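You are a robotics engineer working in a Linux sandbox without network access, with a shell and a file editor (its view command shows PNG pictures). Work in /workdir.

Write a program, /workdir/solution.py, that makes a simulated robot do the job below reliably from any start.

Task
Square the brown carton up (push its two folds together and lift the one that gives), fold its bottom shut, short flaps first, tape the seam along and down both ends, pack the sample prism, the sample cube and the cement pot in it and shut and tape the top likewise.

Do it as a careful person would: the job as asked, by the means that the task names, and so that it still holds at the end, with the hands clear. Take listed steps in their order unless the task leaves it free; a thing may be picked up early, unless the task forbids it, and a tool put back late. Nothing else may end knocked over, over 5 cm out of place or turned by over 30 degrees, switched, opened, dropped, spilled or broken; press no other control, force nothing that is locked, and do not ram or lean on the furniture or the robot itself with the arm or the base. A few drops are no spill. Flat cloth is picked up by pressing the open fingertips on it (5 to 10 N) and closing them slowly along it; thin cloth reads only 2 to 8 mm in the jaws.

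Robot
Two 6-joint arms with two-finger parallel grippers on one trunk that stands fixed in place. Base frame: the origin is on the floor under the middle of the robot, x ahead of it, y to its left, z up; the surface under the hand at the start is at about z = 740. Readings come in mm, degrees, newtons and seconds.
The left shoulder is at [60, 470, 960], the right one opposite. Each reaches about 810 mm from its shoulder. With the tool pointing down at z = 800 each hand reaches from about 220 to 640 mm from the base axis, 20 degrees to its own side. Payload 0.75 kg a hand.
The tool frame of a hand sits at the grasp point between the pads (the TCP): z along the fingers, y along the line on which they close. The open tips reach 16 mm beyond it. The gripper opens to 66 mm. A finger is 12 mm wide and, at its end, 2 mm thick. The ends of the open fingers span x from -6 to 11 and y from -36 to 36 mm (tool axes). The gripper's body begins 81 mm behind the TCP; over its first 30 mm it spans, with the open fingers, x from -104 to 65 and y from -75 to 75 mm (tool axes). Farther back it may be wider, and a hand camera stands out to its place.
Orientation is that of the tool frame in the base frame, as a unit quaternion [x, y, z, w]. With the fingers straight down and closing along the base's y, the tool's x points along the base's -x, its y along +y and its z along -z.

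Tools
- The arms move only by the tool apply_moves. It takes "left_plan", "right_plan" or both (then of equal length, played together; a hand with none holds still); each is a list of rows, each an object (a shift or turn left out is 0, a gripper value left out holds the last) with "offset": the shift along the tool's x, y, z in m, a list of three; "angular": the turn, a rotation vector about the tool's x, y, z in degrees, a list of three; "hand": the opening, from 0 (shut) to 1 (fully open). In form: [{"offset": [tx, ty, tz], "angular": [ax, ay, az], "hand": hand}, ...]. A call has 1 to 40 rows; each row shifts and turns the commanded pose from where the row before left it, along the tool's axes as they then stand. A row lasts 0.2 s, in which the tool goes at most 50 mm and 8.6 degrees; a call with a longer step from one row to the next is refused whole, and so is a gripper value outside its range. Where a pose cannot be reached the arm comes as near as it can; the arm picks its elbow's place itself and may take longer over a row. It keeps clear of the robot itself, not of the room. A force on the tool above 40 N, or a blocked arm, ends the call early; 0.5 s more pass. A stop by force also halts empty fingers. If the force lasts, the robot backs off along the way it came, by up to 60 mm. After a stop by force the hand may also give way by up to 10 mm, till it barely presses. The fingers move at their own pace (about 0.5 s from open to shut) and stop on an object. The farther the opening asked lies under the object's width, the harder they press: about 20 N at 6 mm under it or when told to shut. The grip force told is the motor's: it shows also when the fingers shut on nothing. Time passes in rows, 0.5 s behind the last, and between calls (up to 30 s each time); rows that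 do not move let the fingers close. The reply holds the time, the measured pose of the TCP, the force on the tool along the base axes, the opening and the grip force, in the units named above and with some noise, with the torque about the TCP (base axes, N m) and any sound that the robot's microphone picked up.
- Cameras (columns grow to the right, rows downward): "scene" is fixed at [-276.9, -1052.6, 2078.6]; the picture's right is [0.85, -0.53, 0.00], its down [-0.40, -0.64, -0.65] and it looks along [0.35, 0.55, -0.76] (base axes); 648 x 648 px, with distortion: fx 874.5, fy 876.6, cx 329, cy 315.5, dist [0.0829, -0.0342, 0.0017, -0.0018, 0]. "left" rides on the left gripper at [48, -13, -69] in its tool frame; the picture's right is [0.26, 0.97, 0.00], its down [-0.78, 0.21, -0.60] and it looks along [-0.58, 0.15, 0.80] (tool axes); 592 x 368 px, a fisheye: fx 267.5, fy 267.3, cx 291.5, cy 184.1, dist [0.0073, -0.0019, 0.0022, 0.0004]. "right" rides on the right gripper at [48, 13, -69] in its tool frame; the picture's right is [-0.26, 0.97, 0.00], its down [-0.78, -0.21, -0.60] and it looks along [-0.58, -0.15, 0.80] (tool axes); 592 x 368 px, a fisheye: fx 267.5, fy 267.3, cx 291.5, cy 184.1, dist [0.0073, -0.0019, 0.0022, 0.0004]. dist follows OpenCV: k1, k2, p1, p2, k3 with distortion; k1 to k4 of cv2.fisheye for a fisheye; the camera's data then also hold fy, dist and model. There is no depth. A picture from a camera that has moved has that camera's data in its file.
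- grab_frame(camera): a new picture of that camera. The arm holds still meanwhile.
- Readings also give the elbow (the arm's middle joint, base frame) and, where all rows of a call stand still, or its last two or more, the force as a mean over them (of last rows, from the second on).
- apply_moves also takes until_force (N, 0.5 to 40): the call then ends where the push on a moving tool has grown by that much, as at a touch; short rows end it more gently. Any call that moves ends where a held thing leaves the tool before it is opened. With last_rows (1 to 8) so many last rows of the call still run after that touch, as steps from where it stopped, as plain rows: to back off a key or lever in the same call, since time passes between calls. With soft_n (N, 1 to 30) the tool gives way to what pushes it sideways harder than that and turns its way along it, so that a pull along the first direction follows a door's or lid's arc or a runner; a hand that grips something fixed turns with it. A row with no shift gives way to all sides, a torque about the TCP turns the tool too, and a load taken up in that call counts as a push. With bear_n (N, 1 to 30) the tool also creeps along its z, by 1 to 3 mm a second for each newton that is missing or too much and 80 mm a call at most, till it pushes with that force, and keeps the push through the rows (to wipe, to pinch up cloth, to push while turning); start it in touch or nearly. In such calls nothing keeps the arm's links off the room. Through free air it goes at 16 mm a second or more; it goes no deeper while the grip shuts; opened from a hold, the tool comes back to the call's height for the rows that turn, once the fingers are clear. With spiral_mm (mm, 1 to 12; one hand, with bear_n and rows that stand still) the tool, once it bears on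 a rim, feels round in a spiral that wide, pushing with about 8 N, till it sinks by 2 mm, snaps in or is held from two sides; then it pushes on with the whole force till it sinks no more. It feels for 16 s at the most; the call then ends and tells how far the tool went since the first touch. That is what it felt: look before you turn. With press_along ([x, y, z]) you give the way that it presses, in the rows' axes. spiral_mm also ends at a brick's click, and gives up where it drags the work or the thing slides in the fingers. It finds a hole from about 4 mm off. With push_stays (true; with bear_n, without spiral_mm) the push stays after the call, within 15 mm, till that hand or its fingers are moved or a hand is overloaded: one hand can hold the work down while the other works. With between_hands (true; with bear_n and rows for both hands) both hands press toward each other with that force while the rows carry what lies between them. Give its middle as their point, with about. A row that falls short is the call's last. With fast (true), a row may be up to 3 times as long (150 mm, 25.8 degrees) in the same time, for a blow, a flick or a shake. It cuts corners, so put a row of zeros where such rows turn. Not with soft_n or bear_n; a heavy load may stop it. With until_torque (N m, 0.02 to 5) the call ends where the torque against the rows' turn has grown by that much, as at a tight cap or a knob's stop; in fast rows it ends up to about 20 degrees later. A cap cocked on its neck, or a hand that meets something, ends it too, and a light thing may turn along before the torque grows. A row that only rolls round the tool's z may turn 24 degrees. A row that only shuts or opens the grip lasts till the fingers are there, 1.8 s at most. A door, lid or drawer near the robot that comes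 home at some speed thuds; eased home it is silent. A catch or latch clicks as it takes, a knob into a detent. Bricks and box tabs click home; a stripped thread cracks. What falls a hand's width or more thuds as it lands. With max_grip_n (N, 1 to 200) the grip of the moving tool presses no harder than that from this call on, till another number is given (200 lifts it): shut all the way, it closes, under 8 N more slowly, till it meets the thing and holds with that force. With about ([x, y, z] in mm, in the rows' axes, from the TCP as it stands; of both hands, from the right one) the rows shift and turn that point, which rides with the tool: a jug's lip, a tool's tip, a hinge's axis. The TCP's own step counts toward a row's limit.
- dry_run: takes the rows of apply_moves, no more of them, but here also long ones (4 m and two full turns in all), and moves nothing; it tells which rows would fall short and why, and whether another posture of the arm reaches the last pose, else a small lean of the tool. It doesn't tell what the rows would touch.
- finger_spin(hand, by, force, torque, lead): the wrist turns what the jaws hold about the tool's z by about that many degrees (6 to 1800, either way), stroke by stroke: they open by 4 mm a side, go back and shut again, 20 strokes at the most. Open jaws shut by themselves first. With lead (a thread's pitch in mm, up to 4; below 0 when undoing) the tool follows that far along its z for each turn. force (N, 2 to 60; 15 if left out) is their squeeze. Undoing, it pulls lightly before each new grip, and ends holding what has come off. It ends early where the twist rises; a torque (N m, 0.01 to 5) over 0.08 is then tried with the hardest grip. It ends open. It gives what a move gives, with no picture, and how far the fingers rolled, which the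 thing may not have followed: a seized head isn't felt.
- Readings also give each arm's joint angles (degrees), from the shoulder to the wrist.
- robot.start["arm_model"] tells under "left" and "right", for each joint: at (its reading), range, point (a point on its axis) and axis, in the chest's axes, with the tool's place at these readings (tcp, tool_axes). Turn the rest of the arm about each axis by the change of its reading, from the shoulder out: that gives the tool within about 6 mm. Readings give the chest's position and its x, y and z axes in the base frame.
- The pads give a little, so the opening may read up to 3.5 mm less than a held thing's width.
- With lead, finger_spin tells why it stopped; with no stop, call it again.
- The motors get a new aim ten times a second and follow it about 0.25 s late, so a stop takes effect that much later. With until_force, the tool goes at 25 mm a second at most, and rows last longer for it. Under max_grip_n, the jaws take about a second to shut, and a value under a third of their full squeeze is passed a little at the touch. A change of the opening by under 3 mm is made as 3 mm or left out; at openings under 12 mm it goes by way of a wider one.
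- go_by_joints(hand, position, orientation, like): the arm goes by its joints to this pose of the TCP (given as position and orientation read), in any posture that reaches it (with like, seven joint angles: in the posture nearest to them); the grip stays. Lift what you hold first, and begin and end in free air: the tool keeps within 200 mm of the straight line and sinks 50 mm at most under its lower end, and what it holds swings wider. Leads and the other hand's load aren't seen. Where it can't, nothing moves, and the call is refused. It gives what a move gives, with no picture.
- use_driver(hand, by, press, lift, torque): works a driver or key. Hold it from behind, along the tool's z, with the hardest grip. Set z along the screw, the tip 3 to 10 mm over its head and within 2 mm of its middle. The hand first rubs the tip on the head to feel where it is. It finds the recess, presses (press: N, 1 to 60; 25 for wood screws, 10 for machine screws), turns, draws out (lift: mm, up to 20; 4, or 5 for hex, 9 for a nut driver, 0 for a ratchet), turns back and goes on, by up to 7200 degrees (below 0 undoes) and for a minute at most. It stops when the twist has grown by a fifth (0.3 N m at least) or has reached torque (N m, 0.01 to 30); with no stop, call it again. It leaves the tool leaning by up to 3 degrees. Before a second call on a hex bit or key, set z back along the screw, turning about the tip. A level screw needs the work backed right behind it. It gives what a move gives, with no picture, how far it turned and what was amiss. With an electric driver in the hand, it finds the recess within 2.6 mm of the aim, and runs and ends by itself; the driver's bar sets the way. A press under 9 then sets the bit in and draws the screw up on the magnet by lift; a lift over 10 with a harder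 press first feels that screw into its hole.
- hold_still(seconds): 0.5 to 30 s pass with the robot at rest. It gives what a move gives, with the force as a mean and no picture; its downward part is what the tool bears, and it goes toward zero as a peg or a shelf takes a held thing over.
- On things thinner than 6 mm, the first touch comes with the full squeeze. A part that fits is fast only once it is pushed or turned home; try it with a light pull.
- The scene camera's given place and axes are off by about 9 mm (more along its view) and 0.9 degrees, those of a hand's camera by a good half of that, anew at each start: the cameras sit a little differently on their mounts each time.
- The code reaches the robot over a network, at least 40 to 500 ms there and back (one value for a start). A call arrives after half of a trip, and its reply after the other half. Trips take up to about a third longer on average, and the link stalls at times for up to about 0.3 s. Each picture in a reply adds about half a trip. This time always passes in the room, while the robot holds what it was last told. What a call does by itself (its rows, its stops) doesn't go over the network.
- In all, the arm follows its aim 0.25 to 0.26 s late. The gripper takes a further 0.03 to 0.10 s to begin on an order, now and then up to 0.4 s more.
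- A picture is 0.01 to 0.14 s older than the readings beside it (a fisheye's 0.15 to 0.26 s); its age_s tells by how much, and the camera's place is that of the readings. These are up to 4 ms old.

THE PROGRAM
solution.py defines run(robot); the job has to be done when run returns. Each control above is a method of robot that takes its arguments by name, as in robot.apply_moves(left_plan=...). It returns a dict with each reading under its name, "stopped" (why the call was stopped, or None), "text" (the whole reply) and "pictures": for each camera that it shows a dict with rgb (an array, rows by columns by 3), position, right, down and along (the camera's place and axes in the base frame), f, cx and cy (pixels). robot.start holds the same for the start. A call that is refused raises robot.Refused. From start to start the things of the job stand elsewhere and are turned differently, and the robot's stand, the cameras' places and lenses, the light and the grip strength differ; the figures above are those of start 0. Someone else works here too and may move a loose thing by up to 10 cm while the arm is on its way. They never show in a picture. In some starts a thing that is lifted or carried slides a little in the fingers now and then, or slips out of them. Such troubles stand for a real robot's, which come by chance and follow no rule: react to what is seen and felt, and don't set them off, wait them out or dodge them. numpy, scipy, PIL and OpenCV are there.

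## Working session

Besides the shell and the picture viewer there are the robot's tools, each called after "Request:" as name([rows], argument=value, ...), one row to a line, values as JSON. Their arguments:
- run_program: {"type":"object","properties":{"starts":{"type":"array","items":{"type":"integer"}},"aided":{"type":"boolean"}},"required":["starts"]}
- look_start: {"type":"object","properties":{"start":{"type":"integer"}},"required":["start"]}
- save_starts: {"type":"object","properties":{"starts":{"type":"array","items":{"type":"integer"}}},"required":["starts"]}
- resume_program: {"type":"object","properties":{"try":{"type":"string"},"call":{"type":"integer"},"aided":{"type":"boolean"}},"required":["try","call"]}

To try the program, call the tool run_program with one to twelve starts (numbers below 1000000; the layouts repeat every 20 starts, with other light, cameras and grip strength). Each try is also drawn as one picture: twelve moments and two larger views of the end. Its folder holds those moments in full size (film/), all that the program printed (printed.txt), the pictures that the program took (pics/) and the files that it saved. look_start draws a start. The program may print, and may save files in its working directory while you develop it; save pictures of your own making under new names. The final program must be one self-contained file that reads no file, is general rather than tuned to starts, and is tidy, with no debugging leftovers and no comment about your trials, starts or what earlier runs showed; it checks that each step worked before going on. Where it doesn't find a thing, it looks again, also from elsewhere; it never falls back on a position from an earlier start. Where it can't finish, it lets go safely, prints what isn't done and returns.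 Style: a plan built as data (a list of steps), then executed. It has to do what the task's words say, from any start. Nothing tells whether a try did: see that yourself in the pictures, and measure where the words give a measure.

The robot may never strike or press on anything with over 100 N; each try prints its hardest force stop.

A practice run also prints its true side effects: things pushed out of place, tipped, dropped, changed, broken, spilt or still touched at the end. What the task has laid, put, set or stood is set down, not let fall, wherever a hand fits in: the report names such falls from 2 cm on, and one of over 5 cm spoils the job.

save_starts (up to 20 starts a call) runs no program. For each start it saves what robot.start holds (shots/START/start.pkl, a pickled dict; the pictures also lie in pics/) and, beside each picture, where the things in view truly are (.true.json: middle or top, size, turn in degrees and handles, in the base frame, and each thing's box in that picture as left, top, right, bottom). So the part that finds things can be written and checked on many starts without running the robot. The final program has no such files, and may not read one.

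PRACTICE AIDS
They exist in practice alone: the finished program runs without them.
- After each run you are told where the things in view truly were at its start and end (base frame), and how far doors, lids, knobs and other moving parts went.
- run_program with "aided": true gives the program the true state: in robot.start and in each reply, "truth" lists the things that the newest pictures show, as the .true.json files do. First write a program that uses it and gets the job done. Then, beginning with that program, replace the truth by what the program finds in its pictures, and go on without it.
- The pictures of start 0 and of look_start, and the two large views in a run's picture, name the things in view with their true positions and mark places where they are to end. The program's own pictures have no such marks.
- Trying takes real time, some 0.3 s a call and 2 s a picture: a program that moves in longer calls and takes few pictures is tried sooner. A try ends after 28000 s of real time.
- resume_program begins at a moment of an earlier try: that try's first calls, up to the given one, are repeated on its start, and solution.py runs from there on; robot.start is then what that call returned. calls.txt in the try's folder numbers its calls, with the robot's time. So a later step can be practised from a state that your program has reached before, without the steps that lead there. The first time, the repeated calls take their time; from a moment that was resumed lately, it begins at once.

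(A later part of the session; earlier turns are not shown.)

Request:
run_program(starts=[35,21,34,37,40,43,44,45,46,48,49,59], aided=true)

```text
start 35: the program ran to its end; ended at 1858 s after 1130 calls; force stops 0; side effects: none; picture: runs/111_start35/film.png
truly, at the start (base frame, mm): brown carton middle [361.0, -83.0, 742.0], turned -91.0 degrees; sample prism middle [459.0, 196.0, 760.0], turned -2.0 degrees; brown carton inside top [312.0, -82.0, 828.0], turned -91.0 degrees; sample cube middle [271.0, 109.0, 765.0], turned 8.0 degrees; cement pot middle [365.0, 288.0, 763.0], turned 68.0 degrees; brown carton left bottom flap middle [267.0, -46.0, 749.0], turned to 0.0 degrees (shut 90.0, open 0.0); brown carton front bottom flap middle [263.0, -81.0, 742.0], turned to 0.0 degrees (shut 90.0, open 0.0); brown carton left wall middle [362.0, -48.0, 749.0], turned to 2.0 degrees (shut 90.0, open 0.0); brown carton back bottom flap middle [259.0, -251.0, 752.0], turned to 0.0 degrees (shut 90.0, open 0.0); brown carton back wall middle [358.0, -253.0, 752.0], turned to 178.0 degrees (shut 90.0, open 0.0); brown carton left top flap middle [457.0, -50.0, 749.0], turned to 0.0 degrees (shut 90.0, open 0.0); brown carton front top flap middle [460.0, -85.0, 742.0], turned to 0.0 degrees (shut 90.0, open 0.0); brown carton back top flap middle [457.0, -255.0, 752.0], turned to 0.0 degrees (shut 90.0, open 0.0)
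truly, at the end (base frame, mm): brown carton middle [409.0, -78.0, 797.0], turned -91.0 degrees; brown carton right top flap middle [319.0, -158.0, 849.0], turned to 90.2 degrees (shut 90.0, open 0.0)
truly, parts that move: brown carton left bottom flap turns from 90 (shut) to 0 (open) degrees: 0 at the start, 0 to 159.9 on the way, 89.8 at the end; brown carton front bottom flap turns from 90 (shut) to 0 (open) degrees: 0 at the start, 0 to 90.3 on the way, 90.1 at the end; brown carton left wall turns from 90 (shut) to 0 (open) degrees: 2 at the start, 2 to 134.3 on the way, 87.7 at the end; brown carton back bottom flap turns from 90 (shut) to 0 (open) degrees: 0 at the start, 0 to 90.3 on the way, 90 at the end; brown carton back wall turns from 90 (shut) to 0 (open) degrees: 178 at the start, 45.7 to 178 on the way, 92.3 at the end; brown carton left top flap turns from 90 (shut) to 0 (open) degrees: 0 at the start, 0 to 114.1 on the way, 90 at the end; brown carton front top flap turns from 90 (shut) to 0 (open) degrees: 0 at the start, -0.8 to 90.8 on the way, 90 at the end; brown carton back top flap turns from 90 (shut) to 0 (open) degrees: 0 at the start, -0.9 to 90.3 on the way, 90.3 at the end
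pack cube: the sample cube is no longer under the hand

start 21: the program ran to its end; ended at 1937 s after 1082 calls; force stops 0; side effects: none; picture: runs/111_start21/film.png
truly, at the start (base frame, mm): brown carton middle [403.0, -170.0, 742.0], turned -65.0 degrees; sample prism middle [548.0, 182.0, 760.0], turned 73.0 degrees; brown carton inside top [358.0, -191.0, 828.0], turned -65.0 degrees; sample cube middle [441.0, 40.0, 765.0], turned 98.0 degrees; cement pot middle [378.0, 191.0, 763.0], turned 21.0 degrees; brown carton front bottom flap middle [313.0, -212.0, 742.0], turned to 0.0 degrees (shut 90.0, open 0.0); brown carton left bottom flap middle [302.0, -178.0, 749.0], turned to 0.0 degrees (shut 90.0, open 0.0); brown carton left wall middle [388.0, -138.0, 749.0], turned to 2.0 degrees (shut 90.0, open 0.0); brown carton back bottom flap middle [384.0, -366.0, 752.0], turned to 0.0 degrees (shut 90.0, open 0.0); brown carton back wall middle [474.0, -324.0, 752.0], turned to 178.0 degrees (shut 90.0, open 0.0); brown carton front top flap middle [493.0, -129.0, 742.0], turned to 0.0 degrees (shut 90.0, open 0.0); brown carton left top flap middle [474.0, -98.0, 749.0], turned to 0.0 degrees (shut 90.0, open 0.0); brown carton back top flap middle [564.0, -283.0, 752.0], turned to 0.0 degrees (shut 90.0, open 0.0)
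truly, at the end (base frame, mm): brown carton middle [409.0, -86.0, 797.0], turned -91.0 degrees; brown carton right top flap middle [320.0, -164.0, 848.0], turned to 91.1 degrees (shut 90.0, open 0.0)
truly, parts that move: brown carton front bottom flap turns from 90 (shut) to 0 (open) degrees: 0 at the start, 0 to 90.6 on the way, 90 at the end; brown carton left bottom flap turns from 90 (shut) to 0 (open) degrees: 0 at the start, 0 to 159.7 on the way, 89.7 at the end; brown carton left wall turns from 90 (shut) to 0 (open) degrees: 2 at the start, 2 to 134.3 on the way, 89.1 at the end; brown carton back bottom flap turns from 90 (shut) to 0 (open) degrees: 0 at the start, 0 to 90.7 on the way, 90 at the end; brown carton back wall turns from 90 (shut) to 0 (open) degrees: 178 at the start, 45.7 to 178 on the way, 90.9 at the end; brown carton front top flap turns from 90 (shut) to 0 (open) degrees: 0 at the start, -1 to 90.7 on the way, 90 at the end; brown carton left top flap turns from 90 (shut) to 0 (open) degrees: 0 at the start, 0 to 114.1 on the way, 90 at the end; brown carton back top flap turns from 90 (shut) to 0 (open) degrees: 0 at the start, -0.4 to 90.3 on the way, 90.3 at the end

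start 34: the program ran to its end; ended at 1579 s after 1080 calls; force stops 0; side effects: none; picture: runs/111_start34/film.png
truly, at the start (base frame, mm): sample prism middle [536.0, 168.0, 760.0], turned -50.0 degrees; brown carton inside top [350.0, -165.0, 828.0], turned -90.0 degrees; sample cube middle [318.0, 72.0, 765.0], turned -53.0 degrees; cement pot middle [417.0, 162.0, 763.0], turned 175.0 degrees; brown carton left bottom flap middle [305.0, -130.0, 749.0], turned to 0.0 degrees (shut 90.0, open 0.0); brown carton front bottom flap middle [301.0, -165.0, 742.0], turned to 0.0 degrees (shut 90.0, open 0.0); brown carton left wall middle [400.0, -130.0, 749.0], turned to 2.0 degrees (shut 90.0, open 0.0); brown carton back bottom flap middle [301.0, -335.0, 752.0], turned to 0.0 degrees (shut 90.0, open 0.0); brown carton left top flap middle [495.0, -130.0, 749.0], turned to 0.0 degrees (shut 90.0, open 0.0); brown carton back wall middle [400.0, -335.0, 752.0], turned to 178.0 degrees (shut 90.0, open 0.0); brown carton front top flap middle [499.0, -165.0, 742.0], turned to 0.0 degrees (shut 90.0, open 0.0); brown carton right bottom flap middle [305.0, -370.0, 745.0], turned to -0.0 degrees (shut 90.0, open 0.0); brown carton right wall middle [400.0, -370.0, 745.0], turned to 2.0 degrees (shut 90.0, open 0.0); brown carton back top flap middle [499.0, -335.0, 752.0], turned to 0.0 degrees (shut 90.0, open 0.0); brown carton right top flap middle [495.0, -370.0, 745.0], turned to -0.0 degrees (shut 90.0, open 0.0)
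truly, at the end (base frame, mm): brown carton middle [415.0, -76.0, 797.0], turned -90.0 degrees; blue tape gun middle [413.0, -608.0, 769.0], turned 9.0 degrees; brown carton right top flap middle [327.0, -158.0, 849.0], turned to 90.0 degrees (shut 90.0, open 0.0)
truly, parts that move: brown carton left bottom flap turns from 90 (shut) to 0 (open) degrees: 0 at the start, 0 to 159.8 on the way, 89.7 at the end; brown carton front bottom flap turns from 90 (shut) to 0 (open) degrees: 0 at the start, 0 to 90.3 on the way, 90 at the end; brown carton left wall turns from 90 (shut) to 0 (open) degrees: 2 at the start, 2 to 134.6 on the way, 87.8 at the end; brown carton back bottom flap turns from 90 (shut) to 0 (open) degrees: 0 at the start, 0 to 90.3 on the way, 89.8 at the end; brown carton left top flap turns from 90 (shut) to 0 (open) degrees: 0 at the start, 0 to 114.6 on the way, 90 at the end; brown carton back wall turns from 90 (shut) to 0 (open) degrees: 178 at the start, 45.4 to 178 on the way, 92.2 at the end; brown carton front top flap turns from 90 (shut) to 0 (open) degrees: 0 at the start, -0.2 to 90.9 on the way, 90.1 at the end; brown carton right bottom flap turns from 90 (shut) to 0 (open) degrees: -0 at the start, -0 to 157.7 on the way, 89.9 at the end

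start 37: the program ran to its end; ended at 1769 s after 1190 calls; force stops 0; side effects: none; picture: runs/111_start37/film.png
truly, at the start (base frame, mm): brown carton middle [347.0, -151.0, 742.0], turned -71.0 degrees; sample prism middle [434.0, 267.0, 760.0], turned -100.0 degrees; brown carton inside top [300.0, -167.0, 828.0], turned -71.0 degrees; sample cube middle [364.0, 112.0, 765.0], turned -90.0 degrees; cement pot middle [582.0, 156.0, 763.0], turned -134.0 degrees; brown carton left wall middle [336.0, -117.0, 749.0], turned to 2.0 degrees (shut 90.0, open 0.0); brown carton left top flap middle [426.0, -87.0, 749.0], turned to 0.0 degrees (shut 90.0, open 0.0); brown carton front top flap middle [441.0, -118.0, 742.0], turned to 0.0 degrees (shut 90.0, open 0.0); brown carton back wall middle [402.0, -311.0, 752.0], turned to 178.0 degrees (shut 90.0, open 0.0); brown carton left bottom flap middle [246.0, -148.0, 749.0], turned to 0.0 degrees (shut 90.0, open 0.0); brown carton front bottom flap middle [254.0, -183.0, 742.0], turned to 0.0 degrees (shut 90.0, open 0.0); brown carton back top flap middle [496.0, -279.0, 752.0], turned to 0.0 degrees (shut 90.0, open 0.0); brown carton back bottom flap middle [309.0, -343.0, 752.0], turned to 0.0 degrees (shut 90.0, open 0.0); brown carton right wall middle [414.0, -345.0, 745.0], turned to 2.0 degrees (shut 90.0, open 0.0); brown carton right top flap middle [504.0, -314.0, 745.0], turned to -0.0 degrees (shut 90.0, open 0.0); brown carton right bottom flap middle [324.0, -375.0, 745.0], turned to -0.0 degrees (shut 90.0, open 0.0)
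truly, at the end (base frame, mm): brown carton middle [407.0, -81.0, 797.0], turned -91.0 degrees; brown carton right top flap middle [319.0, -160.0, 849.0], turned to 90.0 degrees (shut 90.0, open 0.0)
truly, parts that move: brown carton left wall turns from 90 (shut) to 0 (open) degrees: 2 at the start, 2 to 134.1 on the way, 89.8 at the end; brown carton left top flap turns from 90 (shut) to 0 (open) degrees: 0 at the start, 0 to 113.7 on the way, 90 at the end; brown carton front top flap turns from 90 (shut) to 0 (open) degrees: 0 at the start, -0.8 to 90.6 on the way, 90.1 at the end; brown carton back wall turns from 90 (shut) to 0 (open) degrees: 178 at the start, 45.9 to 178 on the way, 90.2 at the end; brown carton left bottom flap turns from 90 (shut) to 0 (open) degrees: 0 at the start, 0 to 159.8 on the way, 89.7 at the end; brown carton front bottom flap turns from 90 (shut) to 0 (open) degrees: 0 at the start, -0.4 to 90.7 on the way, 90.2 at the end; brown carton back top flap turns from 90 (shut) to 0 (open) degrees: 0 at the start, -0.8 to 90.3 on the way, 90.3 at the end; brown carton back bottom flap turns from 90 (shut) to 0 (open) degrees: 0 at the start, -0.7 to 90.7 on the way, 90 at the end
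make room: stopped in row 6 (left hand): the held thing left the tool
pack pot: stopped in row 8 (left hand): the held thing left the tool
pack pot: the left arm cannot reach [581. 147. 872.]

start 40: the program ran to its end; ended at 1703 s after 1147 calls; force stops 0; side effects: none; picture: runs/111_start40/film.png
truly, at the start (base frame, mm): brown carton middle [299.0, -120.0, 742.0], turned -108.0 degrees; sample prism middle [467.0, 183.0, 760.0], turned -58.0 degrees; brown carton inside top [252.0, -104.0, 828.0], turned -108.0 degrees; sample cube middle [293.0, 56.0, 765.0], turned 89.0 degrees; cement pot middle [257.0, 182.0, 763.0], turned 11.0 degrees; brown carton left wall middle [310.0, -86.0, 749.0], turned to 2.0 degrees (shut 90.0, open 0.0); brown carton left bottom flap middle [220.0, -57.0, 749.0], turned to 0.0 degrees (shut 90.0, open 0.0); brown carton back wall middle [246.0, -281.0, 752.0], turned to 178.0 degrees (shut 90.0, open 0.0); brown carton left top flap middle [400.0, -116.0, 749.0], turned to 0.0 degrees (shut 90.0, open 0.0); brown carton front top flap middle [393.0, -151.0, 742.0], turned to 0.0 degrees (shut 90.0, open 0.0); brown carton back top flap middle [339.0, -312.0, 752.0], turned to 0.0 degrees (shut 90.0, open 0.0); brown carton front bottom flap middle [205.0, -89.0, 742.0], turned to 0.0 degrees (shut 90.0, open 0.0); brown carton back bottom flap middle [152.0, -250.0, 752.0], turned to 0.0 degrees (shut 90.0, open 0.0); leaflet middle [604.0, -163.0, 873.0], turned -86.0 degrees
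truly, at the end (base frame, mm): brown carton middle [416.0, -76.0, 797.0], turned -91.0 degrees; blue tape gun middle [385.0, -591.0, 769.0], turned -17.0 degrees; brown carton right top flap middle [326.0, -156.0, 849.0], turned to 90.0 degrees (shut 90.0, open 0.0)
truly, parts that move: brown carton left wall turns from 90 (shut) to 0 (open) degrees: 2 at the start, 2 to 133.9 on the way, 88.1 at the end; brown carton left bottom flap turns from 90 (shut) to 0 (open) degrees: 0 at the start, 0 to 159.6 on the way, 89.8 at the end; brown carton back wall turns from 90 (shut) to 0 (open) degrees: 178 at the start, 46.1 to 178 on the way, 91.9 at the end; brown carton left top flap turns from 90 (shut) to 0 (open) degrees: 0 at the start, 0 to 111.9 on the way, 90 at the end; brown carton front top flap turns from 90 (shut) to 0 (open) degrees: 0 at the start, -0.4 to 90.8 on the way, 90 at the end; brown carton back top flap turns from 90 (shut) to 0 (open) degrees: 0 at the start, -1.1 to 90.3 on the way, 90.3 at the end; brown carton front bottom flap turns from 90 (shut) to 0 (open) degrees: 0 at the start, 0 to 90.3 on the way, 90.1 at the end; brown carton back bottom flap turns from 90 (shut) to 0 (open) degrees: 0 at the start, -0.1 to 90.3 on the way, 90 at the end
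pack cube: the sample cube is no longer under the hand

start 43: the program ran to its end; ended at 1782 s after 1292 calls; force stops 0; side effects: none; picture: runs/111_start43/film.png
truly, at the start (base frame, mm): brown carton middle [285.0, -77.0, 742.0], turned -86.0 degrees; sample prism middle [542.0, 85.0, 760.0], turned -36.0 degrees; brown carton inside top [236.0, -81.0, 828.0], turned -86.0 degrees; sample cube middle [298.0, 110.0, 765.0], turned -45.0 degrees; cement pot middle [366.0, 203.0, 763.0], turned 167.0 degrees; brown carton left wall middle [283.0, -42.0, 749.0], turned to 2.0 degrees (shut 90.0, open 0.0); brown carton front top flap middle [384.0, -71.0, 742.0], turned to 0.0 degrees (shut 90.0, open 0.0); brown carton left top flap middle [378.0, -36.0, 749.0], turned to 0.0 degrees (shut 90.0, open 0.0); brown carton back wall middle [296.0, -247.0, 752.0], turned to 178.0 degrees (shut 90.0, open 0.0); brown carton back top flap middle [395.0, -241.0, 752.0], turned to 0.0 degrees (shut 90.0, open 0.0); brown carton left bottom flap middle [188.0, -49.0, 749.0], turned to 0.0 degrees (shut 90.0, open 0.0); brown carton front bottom flap middle [187.0, -84.0, 742.0], turned to 0.0 degrees (shut 90.0, open 0.0); brown carton right wall middle [299.0, -282.0, 745.0], turned to 2.0 degrees (shut 90.0, open 0.0); brown carton right top flap middle [393.0, -276.0, 745.0], turned to -0.0 degrees (shut 90.0, open 0.0); brown carton back bottom flap middle [198.0, -253.0, 752.0], turned to 0.0 degrees (shut 90.0, open 0.0); brown carton right bottom flap middle [204.0, -288.0, 745.0], turned to -0.0 degrees (shut 90.0, open 0.0)
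truly, at the end (base frame, mm): brown carton middle [405.0, -76.0, 797.0], turned -92.0 degrees; blue tape gun middle [442.0, -562.0, 769.0], turned 16.0 degrees; brown carton right top flap middle [314.0, -156.0, 849.0], turned to 90.0 degrees (shut 90.0, open 0.0)
truly, parts that move: brown carton left wall turns from 90 (shut) to 0 (open) degrees: 2 at the start, 2 to 133.8 on the way, 87.7 at the end; brown carton front top flap turns from 90 (shut) to 0 (open) degrees: 0 at the start, -0.3 to 90.8 on the way, 90.1 at the end; brown carton left top flap turns from 90 (shut) to 0 (open) degrees: 0 at the start, 0 to 113.8 on the way, 90 at the end; brown carton back wall turns from 90 (shut) to 0 (open) degrees: 178 at the start, 46.2 to 178 on the way, 92.3 at the end; brown carton back top flap turns from 90 (shut) to 0 (open) degrees: 0 at the start, -2.6 to 90.3 on the way, 90.3 at the end; brown carton left bottom flap turns from 90 (shut) to 0 (open) degrees: 0 at the start, 0 to 160.3 on the way, 89.7 at the end; brown carton front bottom flap turns from 90 (shut) to 0 (open) degrees: 0 at the start, 0 to 90.3 on the way, 90.1 at the end; brown carton right wall turns from 90 (shut) to 0 (open) degrees: 2 at the start, 2 to 133.8 on the way, 87.7 at the end

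start 44: the program ran to its end; ended at 1684 s after 1085 calls; force stops 0; side effects: none; picture: runs/111_start44/film.png
truly, at the start (base frame, mm): brown carton middle [393.0, -97.0, 742.0], turned -65.0 degrees; sample prism middle [533.0, 240.0, 760.0], turned 53.0 degrees; brown carton inside top [348.0, -118.0, 828.0], turned -65.0 degrees; sample cube middle [423.0, 108.0, 765.0], turned 70.0 degrees; cement pot middle [389.0, 239.0, 763.0], turned 21.0 degrees; brown carton left bottom flap middle [292.0, -105.0, 749.0], turned to 0.0 degrees (shut 90.0, open 0.0); brown carton front bottom flap middle [304.0, -139.0, 742.0], turned to 0.0 degrees (shut 90.0, open 0.0); brown carton left wall middle [378.0, -65.0, 749.0], turned to 2.0 degrees (shut 90.0, open 0.0); brown carton left top flap middle [465.0, -25.0, 749.0], turned to 0.0 degrees (shut 90.0, open 0.0); brown carton back bottom flap middle [375.0, -293.0, 752.0], turned to 0.0 degrees (shut 90.0, open 0.0); brown carton front top flap middle [483.0, -56.0, 742.0], turned to 0.0 degrees (shut 90.0, open 0.0); brown carton back wall middle [465.0, -251.0, 752.0], turned to 178.0 degrees (shut 90.0, open 0.0); brown carton right bottom flap middle [393.0, -323.0, 745.0], turned to -0.0 degrees (shut 90.0, open 0.0); brown carton right wall middle [480.0, -283.0, 745.0], turned to 2.0 degrees (shut 90.0, open 0.0); brown carton back top flap middle [554.0, -210.0, 752.0], turned to 0.0 degrees (shut 90.0, open 0.0); brown carton right top flap middle [566.0, -243.0, 745.0], turned to -0.0 degrees (shut 90.0, open 0.0)
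truly, at the end (base frame, mm): brown carton middle [413.0, -75.0, 797.0], turned -90.0 degrees; blue tape gun middle [481.0, -521.0, 769.0], turned 19.0 degrees; brown carton right top flap middle [324.0, -157.0, 849.0], turned to 90.0 degrees (shut 90.0, open 0.0)
truly, parts that move: brown carton left bottom flap turns from 90 (shut) to 0 (open) degrees: 0 at the start, 0 to 160.2 on the way, 89.7 at the end; brown carton front bottom flap turns from 90 (shut) to 0 (open) degrees: 0 at the start, 0 to 90.3 on the way, 90 at the end; brown carton left wall turns from 90 (shut) to 0 (open) degrees: 2 at the start, 2 to 133.9 on the way, 87.8 at the end; brown carton left top flap turns from 90 (shut) to 0 (open) degrees: 0 at the start, 0 to 114.1 on the way, 90 at the end; brown carton back bottom flap turns from 90 (shut) to 0 (open) degrees: 0 at the start, 0 to 90.3 on the way, 90 at the end; brown carton front top flap turns from 90 (shut) to 0 (open) degrees: 0 at the start, -0.1 to 90.8 on the way, 90.1 at the end; brown carton back wall turns from 90 (shut) to 0 (open) degrees: 178 at the start, 46.1 to 178 on the way, 92.2 at the end; brown carton right bottom flap turns from 90 (shut) to 0 (open) degrees: -0 at the start, -0 to 158.6 on the way, 89.7 at the end

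start 45: the program ran to its end; ended at 1951 s after 1131 calls; force stops 0; side effects: none; picture: runs/111_start45/film.png
truly, at the start (base frame, mm): brown carton middle [286.0, -157.0, 742.0], turned -66.0 degrees; sample prism middle [571.0, 40.0, 760.0], turned -162.0 degrees; brown carton inside top [240.0, -177.0, 828.0], turned -66.0 degrees; sample cube middle [393.0, 43.0, 765.0], turned 62.0 degrees; cement pot middle [323.0, 146.0, 763.0], turned -66.0 degrees; brown carton left top flap middle [359.0, -87.0, 749.0], turned to 0.0 degrees (shut 90.0, open 0.0); brown carton front top flap middle [376.0, -117.0, 742.0], turned to 0.0 degrees (shut 90.0, open 0.0); brown carton left wall middle [272.0, -125.0, 749.0], turned to 2.0 degrees (shut 90.0, open 0.0); brown carton back wall middle [354.0, -313.0, 752.0], turned to 178.0 degrees (shut 90.0, open 0.0); brown carton left bottom flap middle [185.0, -163.0, 749.0], turned to 0.0 degrees (shut 90.0, open 0.0); brown carton back top flap middle [444.0, -273.0, 752.0], turned to 0.0 degrees (shut 90.0, open 0.0); brown carton back bottom flap middle [263.0, -352.0, 752.0], turned to 0.0 degrees (shut 90.0, open 0.0); brown carton front bottom flap middle [195.0, -197.0, 742.0], turned to 0.0 degrees (shut 90.0, open 0.0); blue tape gun middle [441.0, -537.0, 769.0], turned 8.0 degrees; leaflet middle [724.0, -284.0, 873.0], turned -89.0 degrees
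truly, at the end (base frame, mm): brown carton middle [401.0, -84.0, 797.0], turned -93.0 degrees; blue tape gun middle [439.0, -542.0, 769.0], turned 8.0 degrees; brown carton right top flap middle [310.0, -160.0, 849.0], turned to 90.8 degrees (shut 90.0, open 0.0)
truly, parts that move: brown carton left top flap turns from 90 (shut) to 0 (open) degrees: 0 at the start, 0 to 111.8 on the way, 90 at the end; brown carton front top flap turns from 90 (shut) to 0 (open) degrees: 0 at the start, -0.3 to 90.8 on the way, 90 at the end; brown carton left wall turns from 90 (shut) to 0 (open) degrees: 2 at the start, 2 to 133.8 on the way, 88.4 at the end; brown carton back wall turns from 90 (shut) to 0 (open) degrees: 178 at the start, 46.2 to 178 on the way, 91.6 at the end; brown carton left bottom flap turns from 90 (shut) to 0 (open) degrees: 0 at the start, 0 to 159.7 on the way, 89.8 at the end; brown carton back top flap turns from 90 (shut) to 0 (open) degrees: 0 at the start, -1.7 to 90.3 on the way, 90.3 at the end; brown carton back bottom flap turns from 90 (shut) to 0 (open) degrees: 0 at the start, 0 to 90.4 on the way, 89.8 at the end; brown carton front bottom flap turns from 90 (shut) to 0 (open) degrees: 0 at the start, 0 to 90.4 on the way, 90 at the end

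start 46: the program ran to its end; ended at 1771 s after 1114 calls; force stops 0; side effects: none; picture: runs/111_start46/film.png
truly, at the start (base frame, mm): brown carton middle [404.0, -76.0, 742.0], turned -120.0 degrees; sample prism middle [505.0, 213.0, 760.0], turned 64.0 degrees; brown carton inside top [360.0, -51.0, 828.0], turned -120.0 degrees; sample cube middle [389.0, 176.0, 765.0], turned -130.0 degrees; cement pot middle [250.0, 143.0, 763.0], turned 170.0 degrees; brown carton back wall middle [319.0, -223.0, 752.0], turned to 178.0 degrees (shut 90.0, open 0.0); brown carton back bottom flap middle [233.0, -174.0, 752.0], turned to 0.0 degrees (shut 90.0, open 0.0); brown carton front bottom flap middle [318.0, -26.0, 742.0], turned to 0.0 degrees (shut 90.0, open 0.0); brown carton left wall middle [421.0, -45.0, 749.0], turned to 2.0 degrees (shut 90.0, open 0.0); brown carton left bottom flap middle [339.0, 2.0, 749.0], turned to 0.0 degrees (shut 90.0, open 0.0); brown carton right wall middle [302.0, -254.0, 745.0], turned to 2.0 degrees (shut 90.0, open 0.0); brown carton right bottom flap middle [219.0, -206.0, 745.0], turned to -0.0 degrees (shut 90.0, open 0.0); brown carton back top flap middle [405.0, -272.0, 752.0], turned to 0.0 degrees (shut 90.0, open 0.0); brown carton front top flap middle [489.0, -125.0, 742.0], turned to 0.0 degrees (shut 90.0, open 0.0); brown carton left top flap middle [503.0, -92.0, 749.0], turned to 0.0 degrees (shut 90.0, open 0.0); brown carton right top flap middle [384.0, -301.0, 745.0], turned to -0.0 degrees (shut 90.0, open 0.0)
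truly, at the end (base frame, mm): brown carton middle [425.0, -76.0, 797.0], turned -87.0 degrees; blue tape gun middle [349.0, -469.0, 769.0], turned -2.0 degrees; brown carton right top flap middle [343.0, -160.0, 849.0], turned to 90.3 degrees (shut 90.0, open 0.0)
truly, parts that move: brown carton back wall turns from 90 (shut) to 0 (open) degrees: 178 at the start, 46.5 to 178 on the way, 90.2 at the end; brown carton back bottom flap turns from 90 (shut) to 0 (open) degrees: 0 at the start, -0.1 to 90.7 on the way, 90 at the end; brown carton front bottom flap turns from 90 (shut) to 0 (open) degrees: 0 at the start, 0 to 90.7 on the way, 90 at the end; brown carton left wall turns from 90 (shut) to 0 (open) degrees: 2 at the start, 2 to 133.5 on the way, 89.8 at the end; brown carton left bottom flap turns from 90 (shut) to 0 (open) degrees: 0 at the start, 0 to 160.1 on the way, 89.7 at the end; brown carton right wall turns from 90 (shut) to 0 (open) degrees: 2 at the start, 2 to 133.5 on the way, 89.8 at the end; brown carton right bottom flap turns from 90 (shut) to 0 (open) degrees: -0 at the start, -0 to 158.1 on the way, 89.7 at the end; brown carton back top flap turns from 90 (shut) to 0 (open) degrees: 0 at the start, -2.2 to 90.3 on the way, 90.3 at the end
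shut top: a flap does not fold to 88 degrees

start 48: the program ran to its end; ended at 1820 s after 1217 calls; force stops 0; side effects: none; picture: runs/111_start48/film.png
truly, at the start (base frame, mm): brown carton middle [321.0, -219.0, 742.0], turned -96.0 degrees; sample prism middle [458.0, 96.0, 760.0], turned -113.0 degrees; brown carton inside top [271.0, -214.0, 828.0], turned -96.0 degrees; sample cube middle [349.0, 70.0, 765.0], turned 178.0 degrees; cement pot middle [292.0, 173.0, 763.0], turned 91.0 degrees; brown carton left wall middle [324.0, -184.0, 749.0], turned to 2.0 degrees (shut 90.0, open 0.0); brown carton left top flap middle [419.0, -194.0, 749.0], turned to 0.0 degrees (shut 90.0, open 0.0); brown carton left bottom flap middle [230.0, -175.0, 749.0], turned to 0.0 degrees (shut 90.0, open 0.0); brown carton front top flap middle [419.0, -229.0, 742.0], turned to 0.0 degrees (shut 90.0, open 0.0); brown carton front bottom flap middle [223.0, -209.0, 742.0], turned to 0.0 degrees (shut 90.0, open 0.0); brown carton back wall middle [304.0, -388.0, 752.0], turned to 178.0 degrees (shut 90.0, open 0.0); brown carton back top flap middle [402.0, -398.0, 752.0], turned to 0.0 degrees (shut 90.0, open 0.0); brown carton back bottom flap middle [205.0, -378.0, 752.0], turned to 0.0 degrees (shut 90.0, open 0.0); brown carton right wall middle [300.0, -423.0, 745.0], turned to 2.0 degrees (shut 90.0, open 0.0); brown carton right top flap middle [395.0, -433.0, 745.0], turned to -0.0 degrees (shut 90.0, open 0.0); brown carton right bottom flap middle [206.0, -414.0, 745.0], turned to -0.0 degrees (shut 90.0, open 0.0)
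truly, at the end (base frame, mm): brown carton middle [409.0, -74.0, 797.0], turned -91.0 degrees; blue tape gun middle [445.0, -613.0, 769.0], turned 9.0 degrees; brown carton right top flap middle [320.0, -153.0, 849.0], turned to 90.0 degrees (shut 90.0, open 0.0)
truly, parts that move: brown carton left wall turns from 90 (shut) to 0 (open) degrees: 2 at the start, 2 to 134.4 on the way, 88.8 at the end; brown carton left top flap turns from 90 (shut) to 0 (open) degrees: 0 at the start, 0 to 112.7 on the way, 90 at the end; brown carton left bottom flap turns from 90 (shut) to 0 (open) degrees: 0 at the start, 0 to 159.9 on the way, 89.7 at the end; brown carton front top flap turns from 90 (shut) to 0 (open) degrees: 0 at the start, -1.2 to 91.1 on the way, 90 at the end; brown carton front bottom flap turns from 90 (shut) to 0 (open) degrees: 0 at the start, 0 to 90.4 on the way, 90 at the end; brown carton back wall turns from 90 (shut) to 0 (open) degrees: 178 at the start, 45.6 to 178 on the way, 91.2 at the end; brown carton back top flap turns from 90 (shut) to 0 (open) degrees: 0 at the start, -2.1 to 90.3 on the way, 90.3 at the end; brown carton back bottom flap turns from 90 (shut) to 0 (open) degrees: 0 at the start, 0 to 90.4 on the way, 90 at the end
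make room: the cement pot is no longer under the hand

start 49: the program ran to its end; ended at 1854 s after 1155 calls; force stops 0; side effects: none; picture: runs/111_start49/film.png
truly, at the start (base frame, mm): brown carton middle [359.0, -145.0, 742.0], turned -55.0 degrees; sample prism middle [501.0, 235.0, 760.0], turned -130.0 degrees; brown carton inside top [318.0, -173.0, 828.0], turned -55.0 degrees; sample cube middle [297.0, 252.0, 765.0], turned -109.0 degrees; cement pot middle [487.0, 65.0, 763.0], turned 34.0 degrees; brown carton front bottom flap middle [277.0, -201.0, 742.0], turned to 0.0 degrees (shut 90.0, open 0.0); brown carton left bottom flap middle [260.0, -170.0, 749.0], turned to 0.0 degrees (shut 90.0, open 0.0); brown carton back bottom flap middle [374.0, -341.0, 752.0], turned to 0.0 degrees (shut 90.0, open 0.0); brown carton left wall middle [338.0, -116.0, 749.0], turned to 2.0 degrees (shut 90.0, open 0.0); brown carton back wall middle [455.0, -284.0, 752.0], turned to 178.0 degrees (shut 90.0, open 0.0); brown carton right bottom flap middle [397.0, -367.0, 745.0], turned to -0.0 degrees (shut 90.0, open 0.0); brown carton right wall middle [475.0, -313.0, 745.0], turned to 2.0 degrees (shut 90.0, open 0.0); brown carton front top flap middle [440.0, -88.0, 742.0], turned to 0.0 degrees (shut 90.0, open 0.0); brown carton left top flap middle [417.0, -62.0, 749.0], turned to 0.0 degrees (shut 90.0, open 0.0); brown carton back top flap middle [537.0, -228.0, 752.0], turned to 0.0 degrees (shut 90.0, open 0.0); brown carton right top flap middle [553.0, -259.0, 745.0], turned to -0.0 degrees (shut 90.0, open 0.0)
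truly, at the end (base frame, mm): brown carton middle [407.0, -83.0, 797.0], turned -90.0 degrees; blue tape gun middle [458.0, -504.0, 769.0], turned -3.0 degrees; brown carton right top flap middle [321.0, -162.0, 849.0], turned to 90.5 degrees (shut 90.0, open 0.0)
truly, parts that move: brown carton front bottom flap turns from 90 (shut) to 0 (open) degrees: 0 at the start, -1.5 to 90.6 on the way, 90 at the end; brown carton left bottom flap turns from 90 (shut) to 0 (open) degrees: 0 at the start, 0 to 159.7 on the way, 89.7 at the end; brown carton back bottom flap turns from 90 (shut) to 0 (open) degrees: 0 at the start, -1.6 to 90.7 on the way, 90 at the end; brown carton left wall turns from 90 (shut) to 0 (open) degrees: 2 at the start, 2 to 134.7 on the way, 90.2 at the end; brown carton back wall turns from 90 (shut) to 0 (open) degrees: 178 at the start, 45.3 to 178 on the way, 89.8 at the end; brown carton right bottom flap turns from 90 (shut) to 0 (open) degrees: -0 at the start, -0 to 159 on the way, 89.7 at the end; brown carton right wall turns from 90 (shut) to 0 (open) degrees: 2 at the start, 2 to 134.7 on the way, 90.2 at the end; brown carton front top flap turns from 90 (shut) to 0 (open) degrees: 0 at the start, -0.4 to 90.6 on the way, 90.1 at the end
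gun back again: stopped in row 14 (right hand): the held thing left the tool

start 59: the program ran to its end; ended at 2428 s after 1325 calls; force stops 0; side effects: none; picture: runs/111_start59/film.png
truly, at the start (base frame, mm): brown carton middle [524.0, -207.0, 742.0], turned -92.0 degrees; sample prism middle [418.0, -19.0, 760.0], turned 159.0 degrees; brown carton inside top [474.0, -206.0, 828.0], turned -92.0 degrees; sample cube middle [592.0, 47.0, 765.0], turned 9.0 degrees; cement pot middle [469.0, 83.0, 763.0], turned -14.0 degrees; brown carton back bottom flap middle [420.0, -374.0, 752.0], turned to 0.0 degrees (shut 90.0, open 0.0); brown carton front bottom flap middle [425.0, -204.0, 742.0], turned to 0.0 degrees (shut 90.0, open 0.0); brown carton left bottom flap middle [430.0, -169.0, 749.0], turned to 0.0 degrees (shut 90.0, open 0.0); brown carton right bottom flap middle [423.0, -409.0, 745.0], turned to -0.0 degrees (shut 90.0, open 0.0); brown carton back wall middle [519.0, -377.0, 752.0], turned to 178.0 degrees (shut 90.0, open 0.0); brown carton left wall middle [525.0, -172.0, 749.0], turned to 2.0 degrees (shut 90.0, open 0.0); brown carton back top flap middle [618.0, -380.0, 752.0], turned to 0.0 degrees (shut 90.0, open 0.0); brown carton front top flap middle [623.0, -210.0, 742.0], turned to 0.0 degrees (shut 90.0, open 0.0); brown carton left top flap middle [620.0, -175.0, 749.0], turned to 0.0 degrees (shut 90.0, open 0.0)
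truly, at the end (base frame, mm): brown carton middle [414.0, -78.0, 797.0], turned -90.0 degrees; brown carton right top flap middle [326.0, -160.0, 848.0], turned to 91.2 degrees (shut 90.0, open 0.0)
truly, parts that move: brown carton back bottom flap turns from 90 (shut) to 0 (open) degrees: 0 at the start, 0 to 90.4 on the way, 90 at the end; brown carton front bottom flap turns from 90 (shut) to 0 (open) degrees: 0 at the start, 0 to 90.3 on the way, 90 at the end; brown carton left bottom flap turns from 90 (shut) to 0 (open) degrees: 0 at the start, 0 to 159.5 on the way, 89.7 at the end; brown carton right bottom flap turns from 90 (shut) to 0 (open) degrees: -0 at the start, -0.1 to 158.5 on the way, 89.7 at the end; brown carton back wall turns from 90 (shut) to 0 (open) degrees: 178 at the start, 45.5 to 178 on the way, 92.2 at the end; brown carton left wall turns from 90 (shut) to 0 (open) degrees: 2 at the start, 2 to 134.5 on the way, 87.8 at the end; brown carton back top flap turns from 90 (shut) to 0 (open) degrees: 0 at the start, -0.9 to 90.3 on the way, 90.3 at the end; brown carton front top flap turns from 90 (shut) to 0 (open) degrees: 0 at the start, -0.6 to 90.9 on the way, 90 at the end
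make room: stopped in row 8 (left hand): the held thing left the tool
make room: the sample prism is no longer under the hand
pack prism: stopped in row 8 (left hand): the held thing left the tool
pack prism: stopped in row 6 (left hand): the held thing left the tool
```

```bash
cd /workdir; dev/s 111 | cut -c1-220; python3 dev/tapes.py 111:35 111:21 111:34 111:37 111:40 111:43 2>&1 | tail -3; cp tmp/s.png tmp/s1.png; python3 dev/tapes.py 111:44 111:45 111:46 111:48 111:49 111:59 2>&1 | tail -3; cp -r src src_111
```

```text
111_start21: [1080] ===== hands clear clock 1930 cpu 229 | [1082] end clock 1936 cpu 229
111_start34: [1078] ===== hands clear clock 1574 cpu 213 | [1080] end clock 1579 cpu 213
111_start35: [1128] ===== hands clear clock 1852 cpu 249 | [1130] end clock 1857 cpu 249
     [712] TROUBLE the sample cube is no longer under the hand
111_start37: [1188] ===== hands clear clock 1763 cpu 245 | [1190] end clock 1768 cpu 246
     [155]   ! {'stopped': 'stopped in row 6 (left hand): the held thing left the tool; the commanded pose is now the measured one'}
     [156] TROUBLE stopped in row 6 (left hand): the held thing left the tool
     [764]   ! {'stopped': 'stopped in row 8 (left hand): the held thing left the tool; the commanded pose is now the measured one'}
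     [765] TROUBLE stopped in row 8 (left hand): the held thing left the tool
     [814] TROUBLE the left arm cannot reach [581. 147. 872.]
111_start40: [1137] ===== hands clear clock 1697 cpu 234 | [1139] end clock 1702 cpu 234
     [725] TROUBLE the sample cube is no longer under the hand
111_start43: [1284] ===== hands clear clock 1776 cpu 233 | [1286] end clock 1781 cpu 233
111_start44: [1083] ===== hands clear clock 1679 cpu 213 | [1085] end clock 1684 cpu 213
111_start45: [1120] ===== hands clear clock 1944 cpu 222 | [1122] end clock 1950 cpu 222
111_start46: [1112] ===== hands clear clock 1766 cpu 244 | [1114] end clock 1771 cpu 244
     [804] TROUBLE a flap does not fold to 88 degrees
111_start48: [1208] ===== hands clear clock 1814 cpu 226 | [1210] end clock 1819 cpu 226
     [258] TROUBLE the cement pot is no longer under the hand
111_start49: [1153] ===== hands clear clock 1848 cpu 309 | [1155] end clock 1854 cpu 309
     [1056]   ! {'stopped': 'stopped in row 14 (right hand): the held thing left the tool; the commanded pose is now the measured one'}
     [1057] TROUBLE stopped in row 14 (right hand): the held thing left the tool
111_start59: [1323] ===== hands clear clock 2422 cpu 273 | [1325] end clock 2428 cpu 273
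     [209]   ! {'stopped': 'stopped in row 8 (left hand): the held thing left the tool; the commanded pose is now the measured one'}
     [210] TROUBLE stopped in row 8 (left hand): the held thing left the tool
     [253] TROUBLE the sample prism is no longer under the hand
     [833]   ! {'stopped': 'stopped in row 8 (left hand): the held thing left the tool; the commanded pose is now the measured one'}
     [834] TROUBLE stopped in row 8 (left hand): the held thing left the tool
     [883]   ! {'stopped': 'stopped in row 6 (left hand): the held thing left the tool; the commanded pose is now the measured one'}
     [884] TROUBLE stopped in row 6 (left hand): the held thing left the tool
```

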